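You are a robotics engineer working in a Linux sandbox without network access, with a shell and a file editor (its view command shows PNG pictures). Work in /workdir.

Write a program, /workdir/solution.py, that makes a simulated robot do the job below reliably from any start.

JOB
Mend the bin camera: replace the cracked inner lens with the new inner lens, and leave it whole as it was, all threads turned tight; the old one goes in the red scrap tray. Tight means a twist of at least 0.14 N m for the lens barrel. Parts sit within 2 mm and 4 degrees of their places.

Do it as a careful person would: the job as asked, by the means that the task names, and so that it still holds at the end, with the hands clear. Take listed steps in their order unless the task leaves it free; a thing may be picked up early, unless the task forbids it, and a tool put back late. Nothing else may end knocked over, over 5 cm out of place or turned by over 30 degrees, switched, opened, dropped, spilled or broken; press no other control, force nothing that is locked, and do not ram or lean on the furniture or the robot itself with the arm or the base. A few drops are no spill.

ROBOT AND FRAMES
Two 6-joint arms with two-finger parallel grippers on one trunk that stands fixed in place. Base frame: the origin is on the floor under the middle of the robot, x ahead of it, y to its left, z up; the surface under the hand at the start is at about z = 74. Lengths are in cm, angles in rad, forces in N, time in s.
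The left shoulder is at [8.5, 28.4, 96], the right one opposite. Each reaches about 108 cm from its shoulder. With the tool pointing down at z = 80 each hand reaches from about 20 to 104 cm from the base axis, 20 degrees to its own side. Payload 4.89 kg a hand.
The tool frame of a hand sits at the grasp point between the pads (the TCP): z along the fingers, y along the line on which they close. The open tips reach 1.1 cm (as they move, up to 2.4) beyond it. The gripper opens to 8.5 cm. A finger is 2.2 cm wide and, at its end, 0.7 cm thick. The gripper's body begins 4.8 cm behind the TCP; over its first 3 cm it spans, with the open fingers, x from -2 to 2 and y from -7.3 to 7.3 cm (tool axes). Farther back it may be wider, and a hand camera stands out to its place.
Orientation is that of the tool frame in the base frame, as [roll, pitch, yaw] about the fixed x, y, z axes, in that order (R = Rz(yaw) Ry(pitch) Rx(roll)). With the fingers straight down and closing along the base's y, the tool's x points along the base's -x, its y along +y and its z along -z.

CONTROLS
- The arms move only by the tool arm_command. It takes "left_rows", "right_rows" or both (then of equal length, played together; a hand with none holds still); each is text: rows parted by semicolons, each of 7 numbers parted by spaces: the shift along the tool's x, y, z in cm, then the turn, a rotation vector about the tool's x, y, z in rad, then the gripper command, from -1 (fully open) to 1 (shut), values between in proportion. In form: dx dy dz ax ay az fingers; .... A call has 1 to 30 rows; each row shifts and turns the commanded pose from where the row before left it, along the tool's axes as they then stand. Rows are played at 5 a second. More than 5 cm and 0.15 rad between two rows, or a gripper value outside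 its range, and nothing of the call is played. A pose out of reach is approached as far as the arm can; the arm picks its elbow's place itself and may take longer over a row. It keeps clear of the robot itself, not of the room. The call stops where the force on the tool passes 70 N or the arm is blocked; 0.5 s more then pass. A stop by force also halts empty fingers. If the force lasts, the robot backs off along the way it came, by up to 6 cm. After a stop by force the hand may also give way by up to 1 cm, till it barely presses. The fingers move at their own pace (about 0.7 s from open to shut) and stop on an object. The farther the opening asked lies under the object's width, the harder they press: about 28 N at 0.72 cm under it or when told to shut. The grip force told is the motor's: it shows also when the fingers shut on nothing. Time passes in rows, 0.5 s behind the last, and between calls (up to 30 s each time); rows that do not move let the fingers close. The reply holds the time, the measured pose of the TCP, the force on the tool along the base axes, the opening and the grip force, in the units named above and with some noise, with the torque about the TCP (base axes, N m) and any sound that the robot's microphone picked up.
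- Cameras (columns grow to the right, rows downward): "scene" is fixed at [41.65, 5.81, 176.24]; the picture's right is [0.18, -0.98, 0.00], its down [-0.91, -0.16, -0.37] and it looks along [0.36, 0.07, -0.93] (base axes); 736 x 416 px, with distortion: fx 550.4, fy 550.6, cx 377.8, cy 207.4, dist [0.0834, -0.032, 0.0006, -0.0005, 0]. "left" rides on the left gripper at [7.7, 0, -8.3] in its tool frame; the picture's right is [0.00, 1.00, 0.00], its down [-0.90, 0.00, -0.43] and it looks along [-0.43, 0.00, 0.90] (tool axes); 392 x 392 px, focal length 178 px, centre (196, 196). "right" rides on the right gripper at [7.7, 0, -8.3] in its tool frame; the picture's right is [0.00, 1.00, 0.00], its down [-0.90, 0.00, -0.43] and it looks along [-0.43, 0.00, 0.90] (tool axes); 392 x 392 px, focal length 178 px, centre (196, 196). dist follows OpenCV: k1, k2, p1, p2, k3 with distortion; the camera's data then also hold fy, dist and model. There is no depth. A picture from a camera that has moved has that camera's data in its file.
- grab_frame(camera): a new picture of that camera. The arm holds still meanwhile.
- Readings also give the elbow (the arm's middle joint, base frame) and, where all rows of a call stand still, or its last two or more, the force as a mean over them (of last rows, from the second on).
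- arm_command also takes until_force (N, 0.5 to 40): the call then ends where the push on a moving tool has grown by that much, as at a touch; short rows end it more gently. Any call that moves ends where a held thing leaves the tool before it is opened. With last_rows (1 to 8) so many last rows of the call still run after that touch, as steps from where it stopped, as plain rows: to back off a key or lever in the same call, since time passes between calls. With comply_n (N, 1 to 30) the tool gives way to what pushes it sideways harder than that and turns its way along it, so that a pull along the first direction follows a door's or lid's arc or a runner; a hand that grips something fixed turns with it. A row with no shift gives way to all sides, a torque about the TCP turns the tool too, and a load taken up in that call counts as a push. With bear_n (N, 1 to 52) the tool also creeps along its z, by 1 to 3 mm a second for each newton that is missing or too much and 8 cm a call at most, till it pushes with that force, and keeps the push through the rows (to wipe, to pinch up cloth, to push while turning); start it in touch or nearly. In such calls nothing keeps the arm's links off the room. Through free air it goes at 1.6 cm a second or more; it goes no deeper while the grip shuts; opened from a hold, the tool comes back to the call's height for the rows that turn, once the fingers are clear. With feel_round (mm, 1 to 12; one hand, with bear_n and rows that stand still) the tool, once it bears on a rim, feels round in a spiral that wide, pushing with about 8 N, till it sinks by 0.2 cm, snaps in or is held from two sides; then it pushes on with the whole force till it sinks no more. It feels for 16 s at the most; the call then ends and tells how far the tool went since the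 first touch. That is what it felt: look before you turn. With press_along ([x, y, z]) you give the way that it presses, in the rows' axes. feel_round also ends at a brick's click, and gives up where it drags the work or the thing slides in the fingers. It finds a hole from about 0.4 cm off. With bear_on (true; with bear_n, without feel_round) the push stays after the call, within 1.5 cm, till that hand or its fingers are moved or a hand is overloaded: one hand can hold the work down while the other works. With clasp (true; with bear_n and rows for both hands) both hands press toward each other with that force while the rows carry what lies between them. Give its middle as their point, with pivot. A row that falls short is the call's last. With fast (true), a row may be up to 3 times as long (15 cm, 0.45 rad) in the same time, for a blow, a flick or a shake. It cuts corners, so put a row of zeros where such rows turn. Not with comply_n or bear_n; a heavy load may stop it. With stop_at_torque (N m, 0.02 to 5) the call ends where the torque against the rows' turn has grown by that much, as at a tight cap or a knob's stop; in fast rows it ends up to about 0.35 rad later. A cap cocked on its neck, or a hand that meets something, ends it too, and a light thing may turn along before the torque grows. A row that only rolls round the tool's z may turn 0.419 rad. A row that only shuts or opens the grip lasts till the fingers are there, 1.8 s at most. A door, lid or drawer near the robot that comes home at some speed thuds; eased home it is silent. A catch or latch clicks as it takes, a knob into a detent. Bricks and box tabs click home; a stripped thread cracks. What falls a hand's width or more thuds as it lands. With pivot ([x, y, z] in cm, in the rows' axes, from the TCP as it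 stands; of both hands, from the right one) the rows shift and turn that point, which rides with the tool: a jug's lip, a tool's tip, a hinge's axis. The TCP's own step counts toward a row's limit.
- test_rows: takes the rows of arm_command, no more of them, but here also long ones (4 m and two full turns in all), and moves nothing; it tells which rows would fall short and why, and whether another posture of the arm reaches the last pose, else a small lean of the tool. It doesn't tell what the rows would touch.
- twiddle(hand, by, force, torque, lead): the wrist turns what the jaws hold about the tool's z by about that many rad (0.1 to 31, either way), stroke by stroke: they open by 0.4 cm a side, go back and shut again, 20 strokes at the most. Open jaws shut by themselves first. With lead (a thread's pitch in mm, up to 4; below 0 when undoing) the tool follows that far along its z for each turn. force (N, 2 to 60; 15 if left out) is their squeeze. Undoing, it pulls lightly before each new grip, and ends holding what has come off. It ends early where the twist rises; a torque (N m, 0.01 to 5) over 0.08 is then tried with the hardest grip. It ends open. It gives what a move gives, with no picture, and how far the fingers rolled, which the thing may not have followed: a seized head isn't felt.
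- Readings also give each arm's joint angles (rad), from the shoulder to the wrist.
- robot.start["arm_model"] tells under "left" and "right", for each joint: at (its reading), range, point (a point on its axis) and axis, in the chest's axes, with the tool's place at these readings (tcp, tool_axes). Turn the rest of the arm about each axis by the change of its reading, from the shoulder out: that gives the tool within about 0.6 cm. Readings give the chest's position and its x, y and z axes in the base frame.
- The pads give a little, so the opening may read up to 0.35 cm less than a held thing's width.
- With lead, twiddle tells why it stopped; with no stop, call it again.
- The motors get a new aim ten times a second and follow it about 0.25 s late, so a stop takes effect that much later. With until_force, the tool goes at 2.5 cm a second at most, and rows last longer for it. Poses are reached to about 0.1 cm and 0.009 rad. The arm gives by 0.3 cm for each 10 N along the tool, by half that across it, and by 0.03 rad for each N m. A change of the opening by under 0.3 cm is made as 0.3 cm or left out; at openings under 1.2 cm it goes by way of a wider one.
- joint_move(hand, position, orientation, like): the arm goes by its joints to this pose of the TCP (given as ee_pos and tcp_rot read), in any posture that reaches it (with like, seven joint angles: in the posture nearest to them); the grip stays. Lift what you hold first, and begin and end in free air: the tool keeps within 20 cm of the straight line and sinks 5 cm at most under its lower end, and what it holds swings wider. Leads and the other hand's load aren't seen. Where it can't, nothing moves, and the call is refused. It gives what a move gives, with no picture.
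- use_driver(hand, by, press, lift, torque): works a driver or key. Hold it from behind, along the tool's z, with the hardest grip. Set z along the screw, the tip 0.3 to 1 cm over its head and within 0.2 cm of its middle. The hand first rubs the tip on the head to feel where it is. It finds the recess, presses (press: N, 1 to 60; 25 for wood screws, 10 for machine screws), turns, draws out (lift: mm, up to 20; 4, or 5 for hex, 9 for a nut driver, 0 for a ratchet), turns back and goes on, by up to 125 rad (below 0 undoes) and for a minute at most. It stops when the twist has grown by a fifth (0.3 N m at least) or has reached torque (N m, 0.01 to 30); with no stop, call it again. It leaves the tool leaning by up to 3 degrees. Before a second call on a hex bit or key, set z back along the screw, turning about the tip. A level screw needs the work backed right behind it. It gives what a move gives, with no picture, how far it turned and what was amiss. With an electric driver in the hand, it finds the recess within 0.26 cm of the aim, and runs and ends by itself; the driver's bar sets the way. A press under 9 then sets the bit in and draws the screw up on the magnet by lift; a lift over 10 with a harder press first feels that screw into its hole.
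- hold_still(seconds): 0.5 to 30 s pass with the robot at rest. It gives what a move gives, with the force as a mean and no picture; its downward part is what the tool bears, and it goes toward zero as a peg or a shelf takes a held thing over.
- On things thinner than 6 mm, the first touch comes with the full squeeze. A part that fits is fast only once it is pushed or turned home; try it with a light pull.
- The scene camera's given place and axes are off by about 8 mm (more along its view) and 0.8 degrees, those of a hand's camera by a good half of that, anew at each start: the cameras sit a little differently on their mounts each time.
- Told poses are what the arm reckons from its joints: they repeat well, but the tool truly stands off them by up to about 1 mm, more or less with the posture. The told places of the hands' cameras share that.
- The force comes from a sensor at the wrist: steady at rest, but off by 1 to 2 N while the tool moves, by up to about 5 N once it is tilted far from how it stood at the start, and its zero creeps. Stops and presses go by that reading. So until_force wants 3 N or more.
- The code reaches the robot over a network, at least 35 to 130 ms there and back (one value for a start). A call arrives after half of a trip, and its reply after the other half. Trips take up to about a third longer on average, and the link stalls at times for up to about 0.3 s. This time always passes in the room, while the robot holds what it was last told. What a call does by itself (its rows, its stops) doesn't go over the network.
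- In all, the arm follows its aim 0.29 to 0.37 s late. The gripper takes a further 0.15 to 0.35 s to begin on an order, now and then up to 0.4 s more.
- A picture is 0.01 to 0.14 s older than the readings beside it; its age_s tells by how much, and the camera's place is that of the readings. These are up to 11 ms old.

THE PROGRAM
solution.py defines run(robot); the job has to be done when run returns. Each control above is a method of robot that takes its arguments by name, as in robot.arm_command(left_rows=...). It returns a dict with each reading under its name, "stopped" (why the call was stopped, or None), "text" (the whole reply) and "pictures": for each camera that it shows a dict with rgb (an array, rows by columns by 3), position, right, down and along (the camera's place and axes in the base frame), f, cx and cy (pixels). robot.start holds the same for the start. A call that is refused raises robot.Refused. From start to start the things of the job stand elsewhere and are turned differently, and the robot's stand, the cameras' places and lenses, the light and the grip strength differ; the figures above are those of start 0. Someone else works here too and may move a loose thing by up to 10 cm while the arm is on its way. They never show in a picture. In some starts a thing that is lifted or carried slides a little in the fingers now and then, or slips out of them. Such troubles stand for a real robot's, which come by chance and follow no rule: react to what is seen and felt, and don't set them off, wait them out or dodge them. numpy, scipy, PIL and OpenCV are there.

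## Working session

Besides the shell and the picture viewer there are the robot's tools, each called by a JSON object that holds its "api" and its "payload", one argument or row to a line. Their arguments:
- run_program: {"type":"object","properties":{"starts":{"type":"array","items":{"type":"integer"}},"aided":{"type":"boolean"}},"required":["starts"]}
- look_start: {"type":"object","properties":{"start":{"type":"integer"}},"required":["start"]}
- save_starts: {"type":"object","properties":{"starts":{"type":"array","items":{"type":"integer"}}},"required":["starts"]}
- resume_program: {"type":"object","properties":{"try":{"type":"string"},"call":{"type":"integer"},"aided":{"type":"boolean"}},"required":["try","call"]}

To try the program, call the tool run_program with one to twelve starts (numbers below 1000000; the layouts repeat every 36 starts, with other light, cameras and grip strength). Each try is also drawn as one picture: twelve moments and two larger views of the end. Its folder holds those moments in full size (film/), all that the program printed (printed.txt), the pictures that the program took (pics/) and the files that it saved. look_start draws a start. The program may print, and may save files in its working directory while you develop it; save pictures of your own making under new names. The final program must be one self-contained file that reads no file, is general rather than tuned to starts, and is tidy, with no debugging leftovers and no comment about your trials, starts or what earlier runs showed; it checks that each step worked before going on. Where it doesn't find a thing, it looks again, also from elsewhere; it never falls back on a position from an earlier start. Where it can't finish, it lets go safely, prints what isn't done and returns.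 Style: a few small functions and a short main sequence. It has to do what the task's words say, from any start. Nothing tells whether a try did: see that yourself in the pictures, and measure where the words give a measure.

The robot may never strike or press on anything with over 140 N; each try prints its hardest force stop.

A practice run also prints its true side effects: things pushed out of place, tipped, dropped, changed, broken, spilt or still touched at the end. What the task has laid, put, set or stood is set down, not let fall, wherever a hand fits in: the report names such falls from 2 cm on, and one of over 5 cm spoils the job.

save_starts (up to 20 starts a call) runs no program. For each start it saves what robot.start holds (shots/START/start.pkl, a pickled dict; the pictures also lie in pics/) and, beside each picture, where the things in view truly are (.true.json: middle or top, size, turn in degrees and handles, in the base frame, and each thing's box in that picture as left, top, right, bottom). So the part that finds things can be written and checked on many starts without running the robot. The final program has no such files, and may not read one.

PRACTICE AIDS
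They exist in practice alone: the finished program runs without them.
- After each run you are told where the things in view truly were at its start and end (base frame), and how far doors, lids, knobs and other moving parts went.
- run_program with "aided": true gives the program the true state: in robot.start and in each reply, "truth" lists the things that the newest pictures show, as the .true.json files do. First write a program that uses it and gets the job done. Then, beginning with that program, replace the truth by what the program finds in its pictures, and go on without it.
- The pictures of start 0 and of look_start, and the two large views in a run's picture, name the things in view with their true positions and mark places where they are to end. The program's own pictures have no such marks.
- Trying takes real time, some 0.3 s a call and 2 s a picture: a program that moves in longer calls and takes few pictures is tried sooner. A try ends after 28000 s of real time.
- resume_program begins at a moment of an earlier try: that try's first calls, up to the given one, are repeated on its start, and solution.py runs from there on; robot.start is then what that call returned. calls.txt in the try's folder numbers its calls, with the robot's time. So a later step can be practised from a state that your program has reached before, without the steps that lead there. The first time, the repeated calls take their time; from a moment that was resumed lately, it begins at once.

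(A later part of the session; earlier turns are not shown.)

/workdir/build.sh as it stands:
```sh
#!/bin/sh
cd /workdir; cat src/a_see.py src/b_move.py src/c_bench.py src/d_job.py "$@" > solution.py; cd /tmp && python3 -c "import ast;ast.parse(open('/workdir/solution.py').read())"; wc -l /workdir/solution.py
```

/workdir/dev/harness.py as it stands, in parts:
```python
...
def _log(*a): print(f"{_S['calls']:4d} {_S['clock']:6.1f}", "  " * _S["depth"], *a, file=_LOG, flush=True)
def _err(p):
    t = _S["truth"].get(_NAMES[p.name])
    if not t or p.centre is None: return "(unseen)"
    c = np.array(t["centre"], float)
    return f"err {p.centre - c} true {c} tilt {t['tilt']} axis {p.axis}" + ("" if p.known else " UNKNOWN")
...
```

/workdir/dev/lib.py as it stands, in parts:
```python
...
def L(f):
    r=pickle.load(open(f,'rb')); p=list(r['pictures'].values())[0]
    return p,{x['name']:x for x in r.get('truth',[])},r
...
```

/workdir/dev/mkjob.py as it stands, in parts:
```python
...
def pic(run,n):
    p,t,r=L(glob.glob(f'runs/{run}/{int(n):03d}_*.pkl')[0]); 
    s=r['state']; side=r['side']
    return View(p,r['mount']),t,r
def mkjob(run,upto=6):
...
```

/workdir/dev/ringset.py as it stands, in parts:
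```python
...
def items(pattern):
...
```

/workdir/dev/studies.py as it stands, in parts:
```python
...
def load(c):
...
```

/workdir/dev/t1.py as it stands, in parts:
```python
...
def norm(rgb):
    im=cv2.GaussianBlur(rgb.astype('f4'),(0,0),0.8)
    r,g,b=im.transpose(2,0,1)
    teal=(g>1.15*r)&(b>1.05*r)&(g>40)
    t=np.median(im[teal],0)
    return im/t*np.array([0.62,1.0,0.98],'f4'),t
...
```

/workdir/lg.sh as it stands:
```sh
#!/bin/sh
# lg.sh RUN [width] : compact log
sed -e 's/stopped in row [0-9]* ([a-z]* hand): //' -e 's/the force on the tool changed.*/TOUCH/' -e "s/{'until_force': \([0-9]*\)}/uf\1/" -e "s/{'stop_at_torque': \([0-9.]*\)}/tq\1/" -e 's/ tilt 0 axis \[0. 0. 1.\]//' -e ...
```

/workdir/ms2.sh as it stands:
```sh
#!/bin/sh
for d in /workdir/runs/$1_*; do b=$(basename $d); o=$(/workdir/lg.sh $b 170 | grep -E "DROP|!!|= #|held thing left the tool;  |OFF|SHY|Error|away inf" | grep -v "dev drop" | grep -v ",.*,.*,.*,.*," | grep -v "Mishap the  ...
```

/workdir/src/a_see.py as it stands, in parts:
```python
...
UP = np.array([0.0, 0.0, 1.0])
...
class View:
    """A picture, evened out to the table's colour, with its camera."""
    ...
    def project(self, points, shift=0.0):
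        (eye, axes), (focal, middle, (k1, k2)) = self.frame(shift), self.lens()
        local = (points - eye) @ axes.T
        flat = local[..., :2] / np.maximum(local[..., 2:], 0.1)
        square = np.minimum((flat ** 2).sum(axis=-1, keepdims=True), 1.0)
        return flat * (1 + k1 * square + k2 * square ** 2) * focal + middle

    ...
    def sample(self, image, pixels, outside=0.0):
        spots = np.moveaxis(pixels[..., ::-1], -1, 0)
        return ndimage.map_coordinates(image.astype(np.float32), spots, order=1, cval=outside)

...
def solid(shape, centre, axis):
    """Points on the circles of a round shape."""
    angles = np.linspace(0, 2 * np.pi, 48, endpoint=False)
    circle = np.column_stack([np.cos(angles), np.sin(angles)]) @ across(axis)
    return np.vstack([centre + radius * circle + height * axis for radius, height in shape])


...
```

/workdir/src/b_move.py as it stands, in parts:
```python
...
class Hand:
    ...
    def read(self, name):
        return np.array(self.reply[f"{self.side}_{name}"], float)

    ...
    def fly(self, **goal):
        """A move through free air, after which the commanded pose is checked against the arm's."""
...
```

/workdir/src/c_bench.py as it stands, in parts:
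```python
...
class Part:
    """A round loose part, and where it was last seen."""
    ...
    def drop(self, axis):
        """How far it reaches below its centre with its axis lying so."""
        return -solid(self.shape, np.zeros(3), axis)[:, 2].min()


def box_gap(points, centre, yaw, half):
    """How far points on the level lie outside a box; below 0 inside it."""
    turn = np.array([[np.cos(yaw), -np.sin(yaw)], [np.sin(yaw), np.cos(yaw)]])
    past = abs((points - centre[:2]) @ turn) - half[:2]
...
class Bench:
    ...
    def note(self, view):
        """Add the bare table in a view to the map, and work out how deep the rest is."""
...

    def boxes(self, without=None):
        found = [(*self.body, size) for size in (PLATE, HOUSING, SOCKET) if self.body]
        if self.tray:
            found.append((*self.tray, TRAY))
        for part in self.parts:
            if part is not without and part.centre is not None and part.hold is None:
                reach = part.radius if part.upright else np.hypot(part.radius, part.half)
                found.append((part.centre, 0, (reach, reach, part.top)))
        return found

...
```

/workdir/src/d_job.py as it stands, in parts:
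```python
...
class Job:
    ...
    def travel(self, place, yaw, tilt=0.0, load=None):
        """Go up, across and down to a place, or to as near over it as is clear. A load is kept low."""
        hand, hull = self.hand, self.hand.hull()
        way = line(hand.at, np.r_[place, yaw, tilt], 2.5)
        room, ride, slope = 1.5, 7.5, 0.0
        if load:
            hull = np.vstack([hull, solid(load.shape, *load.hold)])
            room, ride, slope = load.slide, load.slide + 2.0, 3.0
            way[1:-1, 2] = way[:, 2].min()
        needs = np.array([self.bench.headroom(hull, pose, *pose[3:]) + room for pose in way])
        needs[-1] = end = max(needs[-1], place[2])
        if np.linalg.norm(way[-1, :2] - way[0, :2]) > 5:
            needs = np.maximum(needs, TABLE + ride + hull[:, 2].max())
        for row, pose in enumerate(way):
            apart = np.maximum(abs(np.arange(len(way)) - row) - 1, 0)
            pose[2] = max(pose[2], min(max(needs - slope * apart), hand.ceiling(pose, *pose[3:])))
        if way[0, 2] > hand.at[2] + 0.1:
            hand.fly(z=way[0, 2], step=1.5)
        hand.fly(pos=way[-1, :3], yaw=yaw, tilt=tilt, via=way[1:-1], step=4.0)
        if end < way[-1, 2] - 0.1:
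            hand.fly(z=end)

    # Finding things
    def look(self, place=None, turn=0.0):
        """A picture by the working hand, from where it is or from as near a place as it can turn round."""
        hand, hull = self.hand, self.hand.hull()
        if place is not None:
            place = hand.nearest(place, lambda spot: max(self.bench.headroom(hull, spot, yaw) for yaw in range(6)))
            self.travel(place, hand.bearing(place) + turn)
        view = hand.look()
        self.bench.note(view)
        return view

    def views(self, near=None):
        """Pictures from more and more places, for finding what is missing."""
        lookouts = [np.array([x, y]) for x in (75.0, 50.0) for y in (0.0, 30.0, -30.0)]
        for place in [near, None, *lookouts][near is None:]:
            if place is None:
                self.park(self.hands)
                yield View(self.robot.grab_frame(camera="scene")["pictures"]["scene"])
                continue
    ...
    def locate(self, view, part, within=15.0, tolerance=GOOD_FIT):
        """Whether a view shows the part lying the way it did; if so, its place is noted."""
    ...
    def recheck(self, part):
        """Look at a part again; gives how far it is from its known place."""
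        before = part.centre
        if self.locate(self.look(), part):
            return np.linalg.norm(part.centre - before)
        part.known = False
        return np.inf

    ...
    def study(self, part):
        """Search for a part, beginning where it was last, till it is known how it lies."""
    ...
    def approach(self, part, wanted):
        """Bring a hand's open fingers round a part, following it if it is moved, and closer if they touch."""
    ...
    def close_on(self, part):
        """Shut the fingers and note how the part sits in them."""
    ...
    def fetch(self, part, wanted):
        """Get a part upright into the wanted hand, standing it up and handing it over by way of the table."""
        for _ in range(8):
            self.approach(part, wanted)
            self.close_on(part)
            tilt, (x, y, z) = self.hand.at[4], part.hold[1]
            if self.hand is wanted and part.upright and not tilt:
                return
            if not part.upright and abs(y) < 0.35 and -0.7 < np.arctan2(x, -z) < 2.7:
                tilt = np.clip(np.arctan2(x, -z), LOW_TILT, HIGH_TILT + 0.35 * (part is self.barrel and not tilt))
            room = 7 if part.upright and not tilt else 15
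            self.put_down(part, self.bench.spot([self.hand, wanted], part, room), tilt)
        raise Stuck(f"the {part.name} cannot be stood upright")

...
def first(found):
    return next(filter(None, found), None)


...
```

```bash
cd /workdir && cat > dev/moved.py <<'E'
import pickle,glob,sys,numpy as np
np.set_printoptions(precision=1,suppress=True)
K={'lens barrel':'-lens','cracked inner lens':'cracked','inner lens':'new','iris ring':'iris','outer lens':'outer','light filter':'light'}
runs=sorted(d for d in glob.glob('runs/*_start*') if int(d[5:8])>=int(sys.argv[1]))
cnt=0
for run in runs:
    last={}; fs=sorted(glob.glob(f'{run}/[0-9]*.pkl'))
    held={}
    for f in fs:
        r=pickle.load(open(f,'rb')); n=f.split('/')[-1][:-4]
        for x in r.get('truth',[]):
            k=x['name']; c=np.array(x.get('centre',x.get('top')),float)
            if k in last and np.linalg.norm(c[:2]-last[k][0][:2])>2.0 and abs(c[2]-last[k][0][2])<0.3 and x.get('tilt')==last[k][2] and not held.get(k):
                print(run[5:],k,last[k][1],last[k][0],'->',n,c,'d %.1f'%np.linalg.norm(c-last[k][0])); cnt+=1
            last[k]=(c,n,x.get('tilt')); held[k]=k in K and 'close_on' in n and K[k] in n or k=='cracked inner lens' and 'scrap' in n
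print(len(runs),cnt)
E
python3 dev/moved.py 20 | tail -70; ls runs | wc -l; du -sh runs
```

```text
032_start1093 red scrap tray 060_study-cracked [ 94.3 -23.6  74.4] -> 061_study-cracked [ 66.3 -28.   74.4] d 28.3
032_start1093 scrap tray 060_study-cracked [ 94.3 -23.6  75.5] -> 061_study-cracked [ 66.3 -28.   75.5] d 28.3
032_start1093 cracked inner lens 067_study-cracked [ 57.9 -29.1  74.9] -> 068_study-cracked [ 89.2 -24.   74.9] d 31.7
032_start1093 red scrap tray 067_study-cracked [ 66.3 -28.   74.4] -> 068_study-cracked [ 80.6 -25.1  74.4] d 14.6
032_start1093 scrap tray 067_study-cracked [ 66.3 -28.   75.5] -> 068_study-cracked [ 80.6 -25.1  75.5] d 14.6
032_start1093 cracked inner lens 074_study-cracked [ 89.2 -24.   74.9] -> 075_study-cracked [ 57.7 -29.1  74.9] d 31.9
032_start1093 red scrap tray 074_study-cracked [ 80.6 -25.1  74.4] -> 075_study-cracked [ 66.3 -27.7  74.4] d 14.5
032_start1093 scrap tray 074_study-cracked [ 80.6 -25.1  75.5] -> 075_study-cracked [ 66.3 -27.7  75.5] d 14.5
032_start1093 cracked inner lens 081_study-cracked [ 57.7 -29.1  74.9] -> 082_study-cracked [ 88.8 -24.1  74.9] d 31.5
032_start1093 red scrap tray 081_study-cracked [ 66.3 -27.7  74.4] -> 082_study-cracked [ 97.4 -22.9  74.4] d 31.5
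032_start1093 scrap tray 081_study-cracked [ 66.3 -27.7  75.5] -> 082_study-cracked [ 97.4 -22.9  75.5] d 31.5
032_start1093 cracked inner lens 088_study-cracked [ 88.8 -24.1  74.9] -> 089_study-cracked [ 57.9 -29.   74.9] d 31.3
032_start1093 red scrap tray 088_study-cracked [ 97.4 -22.9  74.4] -> 089_study-cracked [ 66.5 -27.2  74.4] d 31.2
032_start1093 scrap tray 088_study-cracked [ 97.4 -22.9  75.5] -> 089_study-cracked [ 66.5 -27.2  75.5] d 31.2
032_start1094 cracked inner lens 050_study-cracked [ 83.3 -21.4  75.3] -> 051_study-cracked [ 65.2 -21.9  75.3] d 18.1
032_start1094 red scrap tray 050_study-cracked [ 85.4 -25.   74.4] -> 051_study-cracked [ 69.7 -19.4  74.4] d 16.7
032_start1094 scrap tray 050_study-cracked [ 85.4 -25.   75.5] -> 051_study-cracked [ 69.7 -19.4  75.5] d 16.7
032_start1094 cracked inner lens 064_study-cracked [ 65.2 -21.9  75.3] -> 065_study-cracked [ 89.8 -21.3  75.3] d 24.6
032_start1094 red scrap tray 064_study-cracked [ 69.7 -19.4  74.4] -> 065_study-cracked [ 85.1 -23.6  74.4] d 16.0
032_start1094 scrap tray 064_study-cracked [ 69.7 -19.4  75.5] -> 065_study-cracked [ 85.1 -23.6  75.5] d 16.0
032_start1094 cracked inner lens 078_study-cracked [ 89.8 -21.3  75.3] -> 079_study-cracked [ 62.8 -19.8  75.3] d 27.0
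032_start1094 red scrap tray 078_study-cracked [ 85.1 -23.6  74.4] -> 079_study-cracked [ 57.8 -21.6  74.4] d 27.4
032_start1094 scrap tray 078_study-cracked [ 85.1 -23.6  75.5] -> 079_study-cracked [ 57.8 -21.6  75.5] d 27.4
032_start1094 cracked inner lens 085_study-cracked [ 62.8 -19.8  75.3] -> 086_study-cracked [ 89.3 -20.1  75.3] d 26.5
032_start1094 red scrap tray 085_study-cracked [ 57.8 -21.6  74.4] -> 086_study-cracked [ 91.6 -24.6  74.4] d 33.9
032_start1094 scrap tray 085_study-cracked [ 57.8 -21.6  75.5] -> 086_study-cracked [ 91.6 -24.6  75.5] d 33.9
032_start1094 cracked inner lens 092_study-cracked [ 89.3 -20.1  75.3] -> 093_study-cracked [ 69.3 -23.5  75.3] d 20.3
032_start1094 red scrap tray 092_study-cracked [ 91.6 -24.6  74.4] -> 093_study-cracked [ 73.9 -21.   74.4] d 18.1
032_start1094 scrap tray 092_study-cracked [ 91.6 -24.6  75.5] -> 093_study-cracked [ 73.9 -21.   75.5] d 18.1
032_start1094 cracked inner lens 106_study-cracked [ 69.3 -23.4  75.3] -> 107_study-cracked [ 67.6 -41.5  75.3] d 18.2
032_start1094 red scrap tray 106_study-cracked [ 73.9 -21.   74.4] -> 107_study-cracked [ 62.5 -42.8  74.4] d 24.6
032_start1094 scrap tray 106_study-cracked [ 73.9 -21.   75.5] -> 107_study-cracked [ 62.5 -42.8  75.5] d 24.6
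032_start1094 cracked inner lens 120_study-cracked [ 67.6 -41.5  75.3] -> 121_study-cracked [ 88.6 -20.1  75.3] d 30.0
032_start1094 red scrap tray 120_study-cracked [ 62.5 -42.8  74.4] -> 121_study-cracked [ 83.6 -21.6  74.4] d 29.9
032_start1094 scrap tray 120_study-cracked [ 62.5 -42.8  75.5] -> 121_study-cracked [ 83.6 -21.6  75.5] d 29.9
032_start1095 cracked inner lens 046_study-cracked [ 74.6 -21.6  74.9] -> 047_study-cracked [ 54.9 -26.9  74.9] d 20.4
032_start1095 red scrap tray 046_study-cracked [ 75.5 -30.1  74.4] -> 047_study-cracked [ 63.3 -26.9  74.4] d 12.6
032_start1095 scrap tray 046_study-cracked [ 75.5 -30.1  75.5] -> 047_study-cracked [ 63.3 -26.9  75.5] d 12.6
032_start1095 cracked inner lens 053_study-cracked [ 54.9 -26.9  74.9] -> 054_study-cracked [ 84.7 -18.8  74.9] d 30.9
032_start1095 red scrap tray 053_study-cracked [ 63.3 -26.9  74.4] -> 054_study-cracked [ 93.2 -19.   74.4] d 30.9
032_start1095 scrap tray 053_study-cracked [ 63.3 -26.9  75.5] -> 054_study-cracked [ 93.2 -19.   75.5] d 30.9
032_start1095 cracked inner lens 060_study-cracked [ 84.7 -18.8  74.9] -> 061_study-cracked [ 58.9 -29.   74.9] d 27.7
032_start1095 red scrap tray 060_study-cracked [ 93.2 -19.   74.4] -> 061_study-cracked [ 67.2 -29.1  74.4] d 27.9
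032_start1095 scrap tray 060_study-cracked [ 93.2 -19.   75.5] -> 061_study-cracked [ 67.2 -29.1  75.5] d 27.9
032_start1095 cracked inner lens 067_study-cracked [ 58.9 -29.   74.9] -> 068_study-cracked [ 87.8 -17.9  74.9] d 31.0
032_start1095 red scrap tray 067_study-cracked [ 67.2 -29.1  74.4] -> 068_study-cracked [ 96.2 -17.7  74.4] d 31.2
032_start1095 scrap tray 067_study-cracked [ 67.2 -29.1  75.5] -> 068_study-cracked [ 96.2 -17.7  75.5] d 31.2
032_start1095 cracked inner lens 074_study-cracked [ 87.8 -17.9  74.9] -> 075_study-cracked [ 58.9 -29.   74.9] d 31.0
032_start1095 red scrap tray 074_study-cracked [ 96.2 -17.7  74.4] -> 075_study-cracked [ 67.3 -28.8  74.4] d 31.0
032_start1095 scrap tray 074_study-cracked [ 96.2 -17.7  75.5] -> 075_study-cracked [ 67.3 -28.8  75.5] d 31.0
032_start1095 cracked inner lens 081_study-cracked [ 58.9 -29.   74.9] -> 082_study-cracked [ 87.8 -17.9  74.9] d 31.0
032_start1095 red scrap tray 081_study-cracked [ 67.3 -28.8  74.4] -> 082_study-cracked [ 96.2 -17.4  74.4] d 31.1
032_start1095 scrap tray 081_study-cracked [ 67.3 -28.8  75.5] -> 082_study-cracked [ 96.2 -17.4  75.5] d 31.1
032_start1095 cracked inner lens 095_study-cracked [ 87.8 -17.9  74.9] -> 096_study-cracked [ 59.2 -28.9  74.9] d 30.6
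032_start1095 red scrap tray 095_study-cracked [ 96.2 -17.4  74.4] -> 096_study-cracked [ 50.9 -28.3  74.4] d 46.6
032_start1095 scrap tray 095_study-cracked [ 96.2 -17.4  75.5] -> 096_study-cracked [ 50.9 -28.3  75.5] d 46.6
032_start1096 cracked inner lens 050_study-cracked [ 80.6 -25.1  74.9] -> 051_study-cracked [ 70.  -22.   74.9] d 11.0
032_start1097 cracked inner lens 046_study-cracked [72.9 -6.  74.9] -> 047_study-cracked [ 53.  -16.   74.9] d 22.3
033_start1089 cracked inner lens 041_study-cracked [73.1  1.6 74.9] -> 042_study-cracked [ 61.  -16.   74.9] d 21.4
033_start1092 cracked inner lens 046_study-cracked [ 87.1 -21.7  74.9] -> 047_study-cracked [ 65.  -23.   74.9] d 22.1
033_start1094 lens barrel 020_put_down-outer [71.  10.  77.4] -> 021_approach-iris [62.9 10.9 77.4] d 8.1
033_start1095 inner lens 046_scrap [63.6 29.3 74.9] -> 047_approach-new [62.4 35.1 74.9] d 5.9
033_start1102 lens barrel 072_study-iris [70.   5.1 77.4] -> 073_study-iris [68.4 14.4 77.4] d 9.4
033_start1102 iris ring 084_study-iris [73.9 -0.5 74.9] -> 085_study-iris [69.1 39.3 74.9] d 40.1
033_start1102 lens barrel 160_close_on-outer [67.  15.1 77.4] -> 161_lower_on-outer [69.5 10.3 77.4] d 5.4
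033_start1103 inner lens 046_scrap [79.1 15.8 74.9] -> 047_approach-new [78.  21.4 74.9] d 5.7
033_start1103 inner lens 047_approach-new [78.  21.4 74.9] -> 048_approach-new [77.3 24.8 74.9] d 3.5
033_start1104 cracked inner lens 042_study-cracked [ 89.5 -30.5  74.9] -> 043_study-cracked [ 70.1 -38.   74.9] d 20.8
033_start1104 inner lens 071_calibrate-new [82.4 11.8 74.9] -> 072_calibrate-new [89.5  9.4 74.9] d 7.5
158 160
194
12G	runs
```

```bash
cd /workdir && python3 dev/moved.py 10 > /tmp/moved.txt; grep -v "^032" /tmp/moved.txt | grep -v "^[^ ]* scrap tray" | awk '{ if ($0 ~ /d [0-9]\.[0-9]$/ || $0 ~ /d 10\./) print }' | cut -c1-150; tail -1 /tmp/moved.txt
```

```text
012_start1 cracked inner lens 20_released [61.  20.9 74.9] -> 21_pre [64.3 25.7 74.9] d 5.8
012_start4 cracked inner lens 20_released [64.  11.1 74.9] -> 21_pre [58.8  8.  74.9] d 6.1
019_start11 light filter 052_close_on-cracked [67.1  9.  74.9] -> 053_study-cracked [64.2 10.5 74.9] d 3.3
019_start13 inner lens 071_scrap [65.  31.7 74.9] -> 072_approach-new [67.1 27.1 74.9] d 5.1
020_start17 leaflet 061_study-light [96.9  8.5 87.3] -> 062_study-light [98.9  9.6 87.3] d 2.3
020_start26 iris ring 043_seat-new [71.9 -4.1 74.9] -> 044_approach-iris [ 71.7 -10.3  74.9] d 6.2
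020_start26 iris ring 044_approach-iris [ 71.7 -10.3  74.9] -> 045_approach-iris [ 71.6 -12.7  74.9] d 2.4
021_start13 red scrap tray 006_unscrew [ 75.5 -30.   74.4] -> 007_in_place-lens [ 75.3 -32.1  74.4] d 2.1
021_start13 cracked inner lens 064_study-cracked [ 55.7 -19.5  74.9] -> 065_study-cracked [ 47.9 -17.1  74.9] d 8.2
021_start29 lens barrel 032_put_down-iris [65.1 14.9 77.4] -> 033_approach-cracked [56.8 17.  77.4] d 8.6
021_start31 cracked inner lens 062_study-cracked [ 63.4 -17.   74.9] -> 063_study-cracked [ 63.  -13.   74.9] d 4.0
021_start34 cracked inner lens 068_study-cracked [55.9 17.1 74.9] -> 069_study-cracked [57.8 18.4 74.9] d 2.3
021_start34 cracked inner lens 082_study-cracked [57.8 18.4 74.9] -> 090_study-cracked [56.  16.9 74.9] d 2.3
022_start11 iris ring 046_close_on-new [71.  18.  74.9] -> 049_approach-iris [75.3 15.2 74.9] d 5.1
022_start34 iris ring 027_study-iris [ 68.6 -13.1  74.9] -> 028_study-iris [ 71.3 -19.8  74.9] d 7.2
022_start34 iris ring 028_study-iris [ 71.3 -19.8  74.9] -> 029_study-iris [ 72.3 -22.2  74.9] d 2.6
023_start1012 light filter 048_seat-outer [65.1 10.  74.9] -> 049_approach-light [61.4 14.7 74.9] d 6.0
023_start1013 outer lens 087_seat-iris [60.   5.  74.9] -> 088_approach-outer [54.8  6.3 74.9] d 5.4
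023_start1013 outer lens 088_approach-outer [54.8  6.3 74.9] -> 089_approach-outer [52.3  7.  74.9] d 2.6
025_start1035 inner lens 037_put_down-new [66.  19.1 74.9] -> 038_approach-new [70.9 17.  74.9] d 5.3
025_start1035 inner lens 038_approach-new [70.9 17.  74.9] -> 039_approach-new [73.5 15.9 74.9] d 2.8
025_start1041 outer lens 080_study-outer [ 71.1 -24.3  74.9] -> 081_study-outer [ 69.3 -29.3  74.9] d 5.3
025_start1041 outer lens 081_study-outer [ 69.3 -29.3  74.9] -> 082_study-outer [ 68.3 -32.2  74.9] d 3.1
027_start1054 iris ring 042_seat-new [70.  -3.  74.9] -> 043_approach-iris [64.  -2.8 74.9] d 6.0
028_start1066 iris ring 040_seat-new [ 70.  -14.   74.9] -> 041_approach-iris [ 75.2 -14.4  74.9] d 5.2
028_start1067 inner lens 035_scrap [79.1 15.8 74.9] -> 036_approach-new [80.2 21.6 74.9] d 5.9
028_start127 lens barrel 020_put_down-outer [66.   5.  77.4] -> 021_approach-iris [58.8  1.  77.4] d 8.2
028_start163 lens barrel 055_seat-light [66.   5.  77.4] -> 056_approach-lens [65.6 10.4 77.4] d 5.4
029_start1068 inner lens 031_close_on-cracked [82.4 11.9 74.9] -> 032_put_down-cracked [72.  14.1 74.9] d 10.6
029_start1069 inner lens 036_scrap [ 65.  -19.   74.9] -> 037_approach-cracked [ 71.  -17.9  74.9] d 6.1
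029_start135 inner lens 032_put_down-cracked [66.1 19.  74.9] -> 033_approach-cracked [64.7 23.4 74.9] d 4.6
029_start135 inner lens 033_approach-cracked [64.7 23.4 74.9] -> 034_approach-cracked [64.  25.5 74.9] d 2.2
030_start1075 iris ring 064_seat-new [75.  -9.  74.9] -> 065_approach-iris [70.6 -4.9 74.9] d 6.0
030_start1076 cracked inner lens 037_study-cracked [66.1  2.9 74.9] -> 038_study-cracked [71.2 -1.5 74.9] d 6.7
030_start171 inner lens 060_put_down-new [ 66.  -19.   74.9] -> 061_approach-new [ 71.2 -20.4  74.9] d 5.4
030_start171 inner lens 061_approach-new [ 71.2 -20.4  74.9] -> 062_approach-new [ 75.4 -21.6  74.9] d 4.4
031_start1070 lens barrel 084_study-lens [74.9  8.1 76.3] -> 085_study-lens [67.9  4.4 76.3] d 7.9
031_start1081 cracked inner lens 063_study-cracked [ 71.5 -15.5  74.9] -> 064_study-cracked [ 79.5 -11.7  74.9] d 8.9
031_start1085 cracked inner lens 040_calibrate-cracked [52.  20.  74.9] -> 041_calibrate-cracked [49.6 13.8 74.9] d 6.6
031_start1086 cracked inner lens 031_study-cracked [73.9  2.2 74.9] -> 032_study-cracked [73.7  5.2 74.9] d 3.0
033_start1094 lens barrel 020_put_down-outer [71.  10.  77.4] -> 021_approach-iris [62.9 10.9 77.4] d 8.1
033_start1095 inner lens 046_scrap [63.6 29.3 74.9] -> 047_approach-new [62.4 35.1 74.9] d 5.9
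033_start1102 lens barrel 072_study-iris [70.   5.1 77.4] -> 073_study-iris [68.4 14.4 77.4] d 9.4
033_start1102 lens barrel 160_close_on-outer [67.  15.1 77.4] -> 161_lower_on-outer [69.5 10.3 77.4] d 5.4
033_start1103 inner lens 046_scrap [79.1 15.8 74.9] -> 047_approach-new [78.  21.4 74.9] d 5.7
033_start1103 inner lens 047_approach-new [78.  21.4 74.9] -> 048_approach-new [77.3 24.8 74.9] d 3.5
033_start1104 inner lens 071_calibrate-new [82.4 11.8 74.9] -> 072_calibrate-new [89.5  9.4 74.9] d 7.5
188 169
```

```bash
cd /workdir && cp -r src src_v5 && python3 - <<'E'
p='src/d_job.py'; s=open(p).read()
s=s.replace('''            hand.fly(z=end)
''','''            hand.fly(z=end, until_force=10)
''')
s=s.replace('''        view = hand.look()
        self.bench.note(view)
        return view
''','''        view = hand.look()
        self.bench.note(view)
        self.follow(view)
        return view

    def follow(self, view):
        """Where bare table shows in place of a loose part, note where that has been moved to."""
        for part in self.bench.standing():
            if part.upright and view.sample(view.table, view.project(solid(0.8 * part.shape, part.centre, UP))).mean() > 0.7:
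                self.locate(view, part, 12.0)
''')
open(p,'w').write(s)
p='src/c_bench.py'; s=open(p).read()
s=s.replace('''    def boxes(self, without=None):
''','''    def standing(self):
        """The parts that have been found and are not in a hand."""
        return [part for part in self.parts if part.centre is not None and part.hold is None]

    def boxes(self, without=None):
''')
s=s.replace('''        for part in self.parts:
            if part is not without and part.centre is not None and part.hold is None:
''','''        for part in self.standing():
            if part is not without:
''')
open(p,'w').write(s)
E
cat > dev/trk.py <<'E'
import sys; sys.path.insert(0,'dev')
from mkjob import *
N={"lens barrel": "lens barrel", "cracked lens": "cracked inner lens", "new lens": "inner lens", "iris ring": "iris ring", "outer lens": "outer lens", "light filter": "light filter"}
def share(v,p): return v.sample(v.table, v.project(solid(0.8*p.shape,p.centre,UP))).mean()
if sys.argv[1]=='hit':
  for run,n0,name in (('021_start29',32,'lens barrel'),('028_start127',20,'lens barrel'),('033_start1094',20,'lens barrel'),('033_start1102',72,'lens barrel'),('033_start1095',46,'new lens'),('028_start1066',40,'iris ring'),('023_start1012',48,'light filter')):
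    job=mkjob(run,n0); part=next(p for p in job.bench.parts if p.name==name)
    c0=np.array(pic(run,n0)[1][N[name]]['centre'],float)
    for n in range(n0+1,n0+9):
        v,t,r=pic(run,n); job.bench.note(v); part.centre=c0.copy(); part.fitted=False
        s=share(v,part); t0=time.time(); ok=job.locate(v,part,12.0)
        print(run,n,name,'share %.2f'%s,ok,part.centre,t.get(N[name],{}).get('centre'),'%.2fs'%(time.time()-t0))
else:
  out={}
  for run in sorted(d[5:] for d in glob.glob('runs/02[678]_*')):
    job=mkjob(run,1)
    for f in sorted(glob.glob(f'runs/{run}/[0-9]*.pkl')):
        p,t,r=L(f); v=View(p,r['mount'])
        for part in job.bench.parts:
            x=t.get(N[part.name])
            if x and x['tilt']==0:
                part.centre=np.array(x['centre'],float); s=share(v,part); out.setdefault(part.name,[]).append(s)
                if s>0.5: print(f,part.name,'%.2f'%s)
  for k,a in out.items(): print(k,len(a),np.percentile(a,[50,90,99,100]))
E
python3 dev/trk.py hit; python3 dev/trk.py fp | tail -30
```

```text
021_start29 33 lens barrel share 0.96 False [65.1 14.9 77.4] [56.8, 17.0, 77.4] 0.04s
021_start29 34 lens barrel share 0.76 False [65.1 14.9 77.4] [56.8, 17.0, 77.4] 0.05s
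021_start29 35 lens barrel share 0.76 False [65.1 14.9 77.4] [56.8, 17.0, 77.4] 0.06s
021_start29 36 lens barrel share 1.00 True [56.82 17.16 77.4 ] [56.8, 17.0, 77.4] 0.08s
021_start29 37 lens barrel share 1.00 True [56.67 17.11 77.4 ] [56.8, 17.0, 77.4] 0.09s
021_start29 38 lens barrel share 0.76 True [56.88 17.09 77.4 ] [56.8, 17.0, 77.4] 0.09s
021_start29 39 lens barrel share 1.00 True [56.72 17.09 77.4 ] [56.8, 17.0, 77.4] 0.09s
021_start29 40 lens barrel share 1.00 True [56.86 17.06 77.4 ] [56.8, 17.0, 77.4] 0.06s
028_start127 21 lens barrel share 1.00 False [66.   5.  77.4] [58.8, 1.0, 77.4] 0.05s
028_start127 22 lens barrel share 0.89 False [66.   5.  77.4] [58.8, 1.0, 77.4] 0.04s
028_start127 23 lens barrel share 0.86 False [66.   5.  77.4] [58.8, 1.0, 77.4] 0.04s
028_start127 24 lens barrel share 0.00 False [66.   5.  77.4] [58.8, 1.0, 77.4] 0.03s
028_start127 25 lens barrel share 1.00 False [66.   5.  77.4] [58.8, 1.0, 77.4] 0.05s
028_start127 26 lens barrel share 1.00 False [66.   5.  77.4] [58.8, 1.0, 77.4] 0.05s
028_start127 27 lens barrel share 0.88 False [66.   5.  77.4] [58.8, 1.0, 77.4] 0.05s
028_start127 28 lens barrel share 1.00 False [66.   5.  77.4] [58.8, 1.0, 77.4] 0.04s
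033_start1094 21 lens barrel share 1.00 False [71.  10.  77.4] [62.9, 10.9, 77.4] 0.04s
033_start1094 22 lens barrel share 0.95 False [71.  10.  77.4] [62.9, 10.9, 77.4] 0.03s
033_start1094 23 lens barrel share 0.93 False [71.  10.  77.4] [62.9, 10.9, 77.4] 0.04s
033_start1094 24 lens barrel share 0.00 False [71.  10.  77.4] [62.9, 10.9, 77.4] 0.03s
033_start1094 25 lens barrel share 1.00 False [71.  10.  77.4] [62.9, 10.9, 77.4] 0.04s
033_start1094 26 lens barrel share 0.86 False [71.  10.  77.4] [62.9, 10.9, 77.4] 0.03s
033_start1094 27 lens barrel share 0.86 False [71.  10.  77.4] [62.9, 10.9, 77.4] 0.04s
033_start1094 28 lens barrel share 0.53 False [71.  10.  77.4] [69.2, 8.1, 76.3] 0.06s
033_start1102 73 lens barrel share 1.00 False [70.   5.1 77.4] [68.4, 14.4, 77.4] 0.03s
033_start1102 74 lens barrel share 0.87 False [70.   5.1 77.4] [68.4, 14.4, 77.4] 0.03s
033_start1102 75 lens barrel share 0.95 False [70.   5.1 77.4] [68.4, 14.4, 77.4] 0.06s
033_start1102 76 lens barrel share 1.00 False [70.   5.1 77.4] [68.4, 14.4, 77.4] 0.03s
033_start1102 77 lens barrel share 1.00 False [70.   5.1 77.4] [68.4, 14.4, 77.4] 0.04s
033_start1102 78 lens barrel share 1.00 True [68.53 14.49 77.4 ] [68.4, 14.4, 77.4] 0.06s
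033_start1102 79 lens barrel share 1.00 True [68.53 14.5  77.4 ] [68.4, 14.4, 77.4] 0.09s
033_start1102 80 lens barrel share 1.00 False [70.   5.1 77.4] [68.4, 14.4, 77.4] 0.06s
033_start1095 47 new lens share 1.00 True [62.43 35.15 74.9 ] [62.4, 35.1, 74.9] 0.02s
033_start1095 48 new lens share 0.76 True [62.32 35.19 74.9 ] [62.4, 35.2, 74.9] 0.02s
033_start1095 49 new lens share 0.48 True [62.36 35.21 74.9 ] [62.4, 35.2, 74.9] 0.02s
033_start1095 50 new lens share 0.72 True [62.38 35.19 74.9 ] [62.4, 35.2, 74.9] 0.02s
033_start1095 51 new lens share 0.00 False [63.6 29.3 74.9] [72.5, 5.0, 82.4] 0.00s
033_start1095 52 new lens share 0.00 False [63.6 29.3 74.9] [72.5, 5.0, 80.2] 0.00s
033_start1095 53 new lens share 0.00 False [63.6 29.3 74.9] [72.5, 5.0, 80.2] 0.00s
033_start1095 54 new lens share 0.00 False [63.6 29.3 74.9] [72.5, 5.0, 80.2] 0.00s
028_start1066 41 iris ring share 1.00 True [ 75.06 -14.33  74.9 ] [75.2, -14.4, 74.9] 0.02s
028_start1066 42 iris ring share 1.00 True [ 75.14 -14.31  74.9 ] [75.2, -14.4, 74.9] 0.02s
028_start1066 43 iris ring share 1.00 True [ 75.18 -14.33  74.9 ] [75.2, -14.4, 74.9] 0.02s
028_start1066 44 iris ring share 1.00 True [ 75.14 -14.39  74.9 ] [75.2, -14.4, 74.9] 0.02s
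028_start1066 45 iris ring share 0.18 False [ 70.  -14.   74.9] [82.5, 5.1, 83.7] 0.00s
028_start1066 46 iris ring share 0.00 False [ 70.  -14.   74.9] [82.5, 5.1, 81.5] 0.00s
028_start1066 47 iris ring share 0.00 False [ 70.  -14.   74.9] [82.5, 5.1, 81.5] 0.00s
028_start1066 48 iris ring share 0.00 False [ 70.  -14.   74.9] [82.5, 5.1, 81.5] 0.00s
023_start1012 49 light filter share 1.00 True [61.7  14.29 74.9 ] [61.4, 14.7, 74.9] 0.02s
023_start1012 50 light filter share 1.00 True [60.76 15.41 74.9 ] [60.8, 15.4, 74.9] 0.02s
023_start1012 51 light filter share 1.00 True [60.77 15.42 74.9 ] [60.8, 15.4, 74.9] 0.02s
023_start1012 52 light filter share 1.00 True [60.75 15.4  74.9 ] [60.8, 15.4, 74.9] 0.02s
023_start1012 53 light filter share 0.54 True [60.74 15.39 74.9 ] [60.8, 15.4, 74.9] 0.02s
023_start1012 54 light filter share 1.00 True [65.13 21.14 74.9 ] [65.4, 21.1, 74.9] 0.02s
023_start1012 55 light filter share 1.00 True [65.18 21.2  74.9 ] [65.4, 21.1, 74.9] 0.02s
023_start1012 56 light filter share 1.00 True [65.42 20.89 74.9 ] [65.4, 21.1, 74.9] 0.02s
runs/026_start1038/036_calibrate-cracked.pkl new lens 0.59
runs/026_start1038/036_calibrate-cracked.pkl outer lens 0.54
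runs/026_start1038/038_calibrate-cracked.pkl iris ring 0.62
runs/026_start1038/039_calibrate-cracked.pkl outer lens 0.64
runs/027_start1054/029_calibrate-cracked.pkl light filter 0.51
lens barrel 2405 [0.   0.08 0.19 0.35]
new lens 2418 [0.   0.03 0.19 0.59]
light filter 2421 [0.   0.   0.16 0.51]
cracked lens 1948 [0.   0.02 0.09 0.4 ]
iris ring 1856 [0.   0.02 0.22 0.62]
outer lens 1608 [0.   0.03 0.29 0.64]
```

```bash
cd /workdir && cp src_v5/*.py src/ && python3 - <<'E'
p='src/d_job.py'; s=open(p).read()
s=s.replace('''            hand.fly(z=end)
''','''            hand.fly(z=end, until_force=10)
''')
s=s.replace('''        before = part.centre
        if self.locate(self.look(), part):
''','''        before, view = part.centre, self.look()
        for other in self.bench.parts:
            if other is not part and not other.fitted and other.gone(view):
                other.known = False
        if self.locate(view, part):
''')
s=s.replace('''            self.approach(part, wanted)
            self.close_on(part)
''','''            self.approach(part, wanted)
            stray = first(other for other in self.bench.parts if other is not part and not other.known)
            if stray:  # nothing is carried about while it is not known what stands in the way
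                self.study(stray)
                continue
            self.close_on(part)
''')
s=s.replace('''"""Look at a part again; gives how far it is from its known place."""''','''"""Look at a part again, noting others that have gone; gives how far it is from its known place."""''')
open(p,'w').write(s)
p='src/c_bench.py'; s=open(p).read()
s=s.replace('''        return -solid(self.shape, np.zeros(3), axis)[:, 2].min()
''','''        return -solid(self.shape, np.zeros(3), axis)[:, 2].min()

    def gone(self, view):
        """Whether a view shows bare table where it was last seen."""
        return view.sample(view.table, view.project(solid(0.8 * self.shape, self.centre, self.axis))).mean() > 0.8
''')
open(p,'w').write(s)
E
diff -r src src_v5; cat >> dev/harness.py <<'E'
_gone = Part.gone
def _gone2(self, view):
    r = _gone(self, view)
    if r and self.known: _log("GONE", self.name, _err(self))
    return r
Part.gone = _gone2
E
sed -i 's/DROP|!!|/DROP|GONE|!!|/' ms2.sh; ./build.sh dev/harness.py; python3 -c "import solution" ; rm -f log.txt; wc -l solution.py
```

```text
diff -r src/c_bench.py src_v5/c_bench.py
37,40d36
<     def gone(self, view):
<         """Whether a view shows bare table where it was last seen."""
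<         return view.sample(view.table, view.project(solid(0.8 * self.shape, self.centre, self.axis))).mean() > 0.8
< 
diff -r src/d_job.py src_v5/d_job.py
56c56
<             hand.fly(z=end, until_force=10)
---
>             hand.fly(z=end)
118,123c118,120
<         """Look at a part again, noting others that have gone; gives how far it is from its known place."""
<         before, view = part.centre, self.look()
<         for other in self.bench.parts:
<             if other is not part and not other.fitted and other.gone(view):
<                 other.known = False
<         if self.locate(view, part):
---
>         """Look at a part again; gives how far it is from its known place."""
>         before = part.centre
>         if self.locate(self.look(), part):
341,344d337
<             stray = first(other for other in self.bench.parts if other is not part and not other.known)
<             if stray:  # nothing is carried about while it is not known what stands in the way
<                 self.study(stray)
<                 continue
1238 /workdir/solution.py
1238 solution.py
```

{"api": "run_program", "payload": {
  "starts": [1094,127,1102,1106,1107,1108,1109,1110,1111,1112,1113,1114],
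  "aided": true
}}

```text
start 1094: the program ran to its end; ended at 604 s after 318 calls; force stops 0; side effects: none; picture: runs/034_start1094/film.png
truly, at the start (base frame, cm): inner lens middle [78.8, 27.1, 74.9], turned -55.0 degrees; light filter middle [82.5, 10.0, 84.1], turned -90.0 degrees; lens barrel middle [82.5, 10.0, 82.0], turned -90.0 degrees; red scrap tray top [85.5, -25.0, 74.4], turned 90.0 degrees
truly, at the end (base frame, cm): light filter middle [82.5, 10.0, 84.1], turned -113.0 degrees; lens barrel middle [82.5, 10.0, 82.0], turned 125.0 degrees; cracked inner lens middle [85.6, -25.1, 75.3], turned -124.0 degrees; red scrap tray top [85.5, -25.0, 74.4], turned 90.0 degrees
The new lens is fitted, the barrel is tight and the cracked lens is in the tray.

start 127: the program ran to its end; ended at 572 s after 299 calls; force stops 0; side effects: none; picture: runs/034_start127/film.png
truly, at the start (base frame, cm): inner lens middle [83.8, 7.3, 74.9], turned -68.0 degrees; light filter middle [77.5, 5.0, 84.1], turned -90.0 degrees; lens barrel middle [77.5, 5.0, 82.0], turned -90.0 degrees; red scrap tray top [80.5, -30.0, 74.4], turned 90.0 degrees; scrap tray middle [80.5, -30.0, 75.5], turned -90.0 degrees
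truly, at the end (base frame, cm): light filter middle [77.5, 5.0, 84.1], turned -125.0 degrees; lens barrel middle [77.5, 5.0, 82.0], turned 127.0 degrees; cracked inner lens middle [80.5, -30.0, 75.3], turned -114.0 degrees; red scrap tray top [80.5, -30.0, 74.4], turned 90.0 degrees
The new lens is fitted, the barrel is tight and the cracked lens is in the tray.

start 1102: the program ran to its end; ended at 573 s after 302 calls; force stops 0; side effects: none; picture: runs/034_start1102/film.png
truly, at the start (base frame, cm): inner lens middle [71.8, 14.5, 74.9], turned 76.0 degrees; light filter middle [82.5, 5.0, 84.1], turned -90.0 degrees; lens barrel middle [82.5, 5.0, 82.0], turned -90.0 degrees; red scrap tray top [85.5, -30.0, 74.4], turned 90.0 degrees
truly, at the end (base frame, cm): light filter middle [82.5, 5.0, 84.1], turned 88.0 degrees; lens barrel middle [82.5, 5.0, 82.0], turned 120.0 degrees; cracked inner lens middle [85.5, -29.9, 75.3], turned -113.0 degrees; red scrap tray top [85.5, -30.0, 74.4], turned 90.0 degrees
The new lens is fitted, the barrel is tight and the cracked lens is in the tray.

start 1106: the program ran to its end; ended at 593 s after 318 calls; force stops 0; side effects: none; picture: runs/034_start1106/film.png
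truly, at the start (base frame, cm): inner lens middle [93.3, 19.1, 74.9], turned 126.0 degrees; light filter middle [87.5, 5.0, 84.1], turned -90.0 degrees; lens barrel middle [87.5, 5.0, 82.0], turned -90.0 degrees; red scrap tray top [90.5, -30.0, 74.4], turned 90.0 degrees
truly, at the end (base frame, cm): light filter middle [87.6, 5.0, 84.1], turned 91.0 degrees; lens barrel middle [87.5, 5.0, 82.0], turned 121.0 degrees; cracked inner lens middle [90.5, -30.0, 75.3], turned -120.0 degrees; red scrap tray top [90.5, -30.0, 74.4], turned 90.0 degrees
The new lens is fitted, the barrel is tight and the cracked lens is in the tray.

start 1107: the program ran to its end; ended at 650 s after 357 calls; force stops 0; side effects: none; picture: runs/034_start1107/film.png
truly, at the start (base frame, cm): inner lens middle [87.0, 4.3, 74.9], turned 77.0 degrees; light filter middle [77.5, 0.0, 84.1], turned -90.0 degrees; lens barrel middle [77.5, 0.0, 82.0], turned -90.0 degrees; red scrap tray top [80.5, -35.0, 74.4], turned 90.0 degrees
truly, at the end (base frame, cm): inner lens middle [77.5, 0.0, 80.2], turned 41.0 degrees; light filter middle [77.4, 0.0, 84.1], turned -101.0 degrees; lens barrel middle [77.5, 0.0, 82.0], turned 126.0 degrees; cracked inner lens middle [80.5, -35.0, 75.3], turned -115.0 degrees; red scrap tray top [80.5, -35.0, 74.4], turned 90.0 degrees
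The new lens is fitted, the barrel is tight and the cracked lens is in the tray.

start 1108: the program ran to its end; ended at 532 s after 285 calls; force stops 0; side effects: none; picture: runs/034_start1108/film.png
truly, at the start (base frame, cm): inner lens middle [76.1, 12.2, 74.9], turned 54.0 degrees; light filter middle [87.5, -5.0, 84.1], turned -90.0 degrees; lens barrel middle [87.5, -5.0, 82.0], turned -90.0 degrees; red scrap tray top [90.5, -40.0, 74.4], turned 90.0 degrees
truly, at the end (base frame, cm): inner lens middle [87.5, -5.0, 80.2], turned 41.0 degrees; light filter middle [87.5, -5.0, 84.1], turned -67.0 degrees; lens barrel middle [87.5, -5.0, 82.0], turned 124.0 degrees; cracked inner lens middle [90.6, -40.1, 75.3], turned -112.0 degrees; red scrap tray top [90.5, -40.0, 74.4], turned 90.0 degrees
The new lens is fitted, the barrel is tight and the cracked lens is in the tray.

start 1109: the program ran to its end; ended at 710 s after 359 calls; force stops 0; side effects: none; picture: runs/034_start1109/film.png
truly, at the start (base frame, cm): inner lens middle [76.5, 31.9, 74.9], turned 107.0 degrees; light filter middle [77.5, 15.0, 84.1], turned -90.0 degrees; lens barrel middle [77.5, 15.0, 82.0], turned -90.0 degrees; red scrap tray top [80.5, -20.0, 74.4], turned 90.0 degrees; scrap tray middle [80.5, -20.0, 75.5], turned -90.0 degrees
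truly, at the end (base frame, cm): light filter middle [77.5, 15.0, 84.1], turned -113.0 degrees; lens barrel middle [77.5, 15.0, 82.0], turned 160.0 degrees; cracked inner lens middle [80.6, -19.9, 75.3], turned -126.0 degrees; red scrap tray top [80.5, -20.0, 74.4], turned 90.0 degrees
The new lens is fitted, the barrel is tight and the cracked lens is in the tray.

start 1110: the program ran to its end; ended at 649 s after 319 calls; force stops 0; side effects: none; picture: runs/034_start1110/film.png
truly, at the start (base frame, cm): inner lens middle [85.1, 39.0, 74.9], turned 66.0 degrees; light filter middle [87.5, 15.0, 84.1], turned -90.0 degrees; lens barrel middle [87.5, 15.0, 82.0], turned -90.0 degrees; red scrap tray top [90.5, -20.0, 74.4], turned 90.0 degrees
truly, at the end (base frame, cm): light filter middle [87.5, 15.0, 84.1], turned 110.0 degrees; lens barrel middle [87.5, 15.0, 82.0], turned 125.0 degrees; cracked inner lens middle [90.6, -20.0, 75.3], turned -58.0 degrees; red scrap tray top [90.5, -20.0, 74.4], turned 90.0 degrees
The new lens is fitted, the barrel is tight and the cracked lens is in the tray.

start 1111: the program ran to its end; ended at 633 s after 324 calls; force stops 0; side effects: none; picture: runs/034_start1111/film.png
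truly, at the start (base frame, cm): inner lens middle [82.3, 27.5, 74.9], turned 140.0 degrees; light filter middle [87.5, 10.0, 84.1], turned -90.0 degrees; lens barrel middle [87.5, 10.0, 82.0], turned -90.0 degrees; red scrap tray top [90.5, -25.0, 74.4], turned 90.0 degrees; scrap tray middle [90.5, -25.0, 75.5], turned -90.0 degrees
truly, at the end (base frame, cm): light filter middle [87.6, 10.0, 84.1], turned -129.0 degrees; lens barrel middle [87.5, 10.0, 82.0], turned 126.0 degrees; cracked inner lens middle [90.6, -24.9, 75.3], turned -46.0 degrees; red scrap tray top [90.5, -25.0, 74.4], turned 90.0 degrees
The new lens is fitted, the barrel is tight and the cracked lens is in the tray.

start 1112: the program ran to its end; ended at 598 s after 304 calls; force stops 0; side effects: none; picture: runs/034_start1112/film.png
truly, at the start (base frame, cm): inner lens middle [59.6, 34.1, 74.9], turned 159.0 degrees; light filter middle [72.5, 15.0, 84.1], turned -90.0 degrees; lens barrel middle [72.5, 15.0, 82.0], turned -90.0 degrees; red scrap tray top [75.5, -20.0, 74.4], turned 90.0 degrees; scrap tray middle [75.5, -20.0, 75.5], turned -90.0 degrees
truly, at the end (base frame, cm): light filter middle [72.5, 15.0, 84.1], turned 99.0 degrees; lens barrel middle [72.5, 15.0, 82.0], turned 126.0 degrees; cracked inner lens middle [75.5, -20.0, 75.3], turned -113.0 degrees; red scrap tray top [75.5, -20.0, 74.4], turned 90.0 degrees
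The new lens is fitted, the barrel is tight and the cracked lens is in the tray.

start 1113: the program ran to its end; ended at 625 s after 319 calls; force stops 0; side effects: none; picture: runs/034_start1113/film.png
truly, at the start (base frame, cm): inner lens middle [77.0, 23.6, 74.9], turned 170.0 degrees; light filter middle [87.5, -5.0, 84.1], turned -90.0 degrees; lens barrel middle [87.5, -5.0, 82.0], turned -90.0 degrees; red scrap tray top [90.5, -40.0, 74.4], turned 90.0 degrees; scrap tray middle [90.5, -40.0, 75.5], turned -90.0 degrees
truly, at the end (base frame, cm): inner lens middle [87.5, -5.0, 80.2], turned 135.0 degrees; light filter middle [87.5, -5.0, 84.1], turned -84.0 degrees; lens barrel middle [87.5, -5.0, 82.0], turned 123.0 degrees; cracked inner lens middle [90.6, -40.0, 75.3], turned -112.0 degrees; red scrap tray top [90.5, -40.0, 74.4], turned 90.0 degrees
The new lens is fitted, the barrel is tight and the cracked lens is in the tray.

start 1114: the program ran to its end; ended at 717 s after 365 calls; force stops 0; side effects: none; picture: runs/034_start1114/film.png
truly, at the start (base frame, cm): inner lens middle [88.4, -0.1, 74.9], turned -92.0 degrees; light filter middle [77.5, -5.0, 84.1], turned -90.0 degrees; lens barrel middle [77.5, -5.0, 82.0], turned -90.0 degrees; red scrap tray top [80.5, -40.0, 74.4], turned 90.0 degrees; scrap tray middle [80.5, -40.0, 75.5], turned -90.0 degrees
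truly, at the end (base frame, cm): iris ring middle [77.5, -5.0, 81.5], turned -102.0 degrees; light filter middle [77.5, -5.0, 84.1], turned 88.0 degrees; lens barrel middle [77.5, -5.0, 82.0], turned 124.0 degrees; cracked inner lens middle [80.6, -40.0, 75.3], turned -116.0 degrees; red scrap tray top [80.5, -40.0, 74.4], turned 90.0 degrees
The new lens is fitted, the barrel is tight and the cracked lens is in the tray.
```

```bash
cd /workdir && ./ms2.sh 034 14
```

```text
== 034_start1107
 176 321.4 > l  [86.84, 4.26, 80.65] SLIP  
 202 371.7 = #45 miss 0.13  true [87.1 4.4 74.9] 
== 034_start1108
 285 531.9 OFF 0.40 cm 0.008 rad
== 034_start1109
 270 505.4 > l  [69.43, 15.05, 85.17] SLIP  
 294 553.8 = #69 miss 0.49  true [67.7 15. 77.4] 
== 034_start1113
 185 370.5 OFF 0.42 cm 0.009 rad
== 034_start1114
 185 358.2 = #39 miss 0.09  true [60. -32. 74.9] 
 208 395.2 see#45 iris ring away inf miss 1.61  true [78.2 14.8 74.9] UNKNOWN
 229 451.2 = #52 miss 0.06  true [78.3 14.8 74.9] 
== 034_start127
 299 571.6 OFF 0.43 cm 0.011 rad
```

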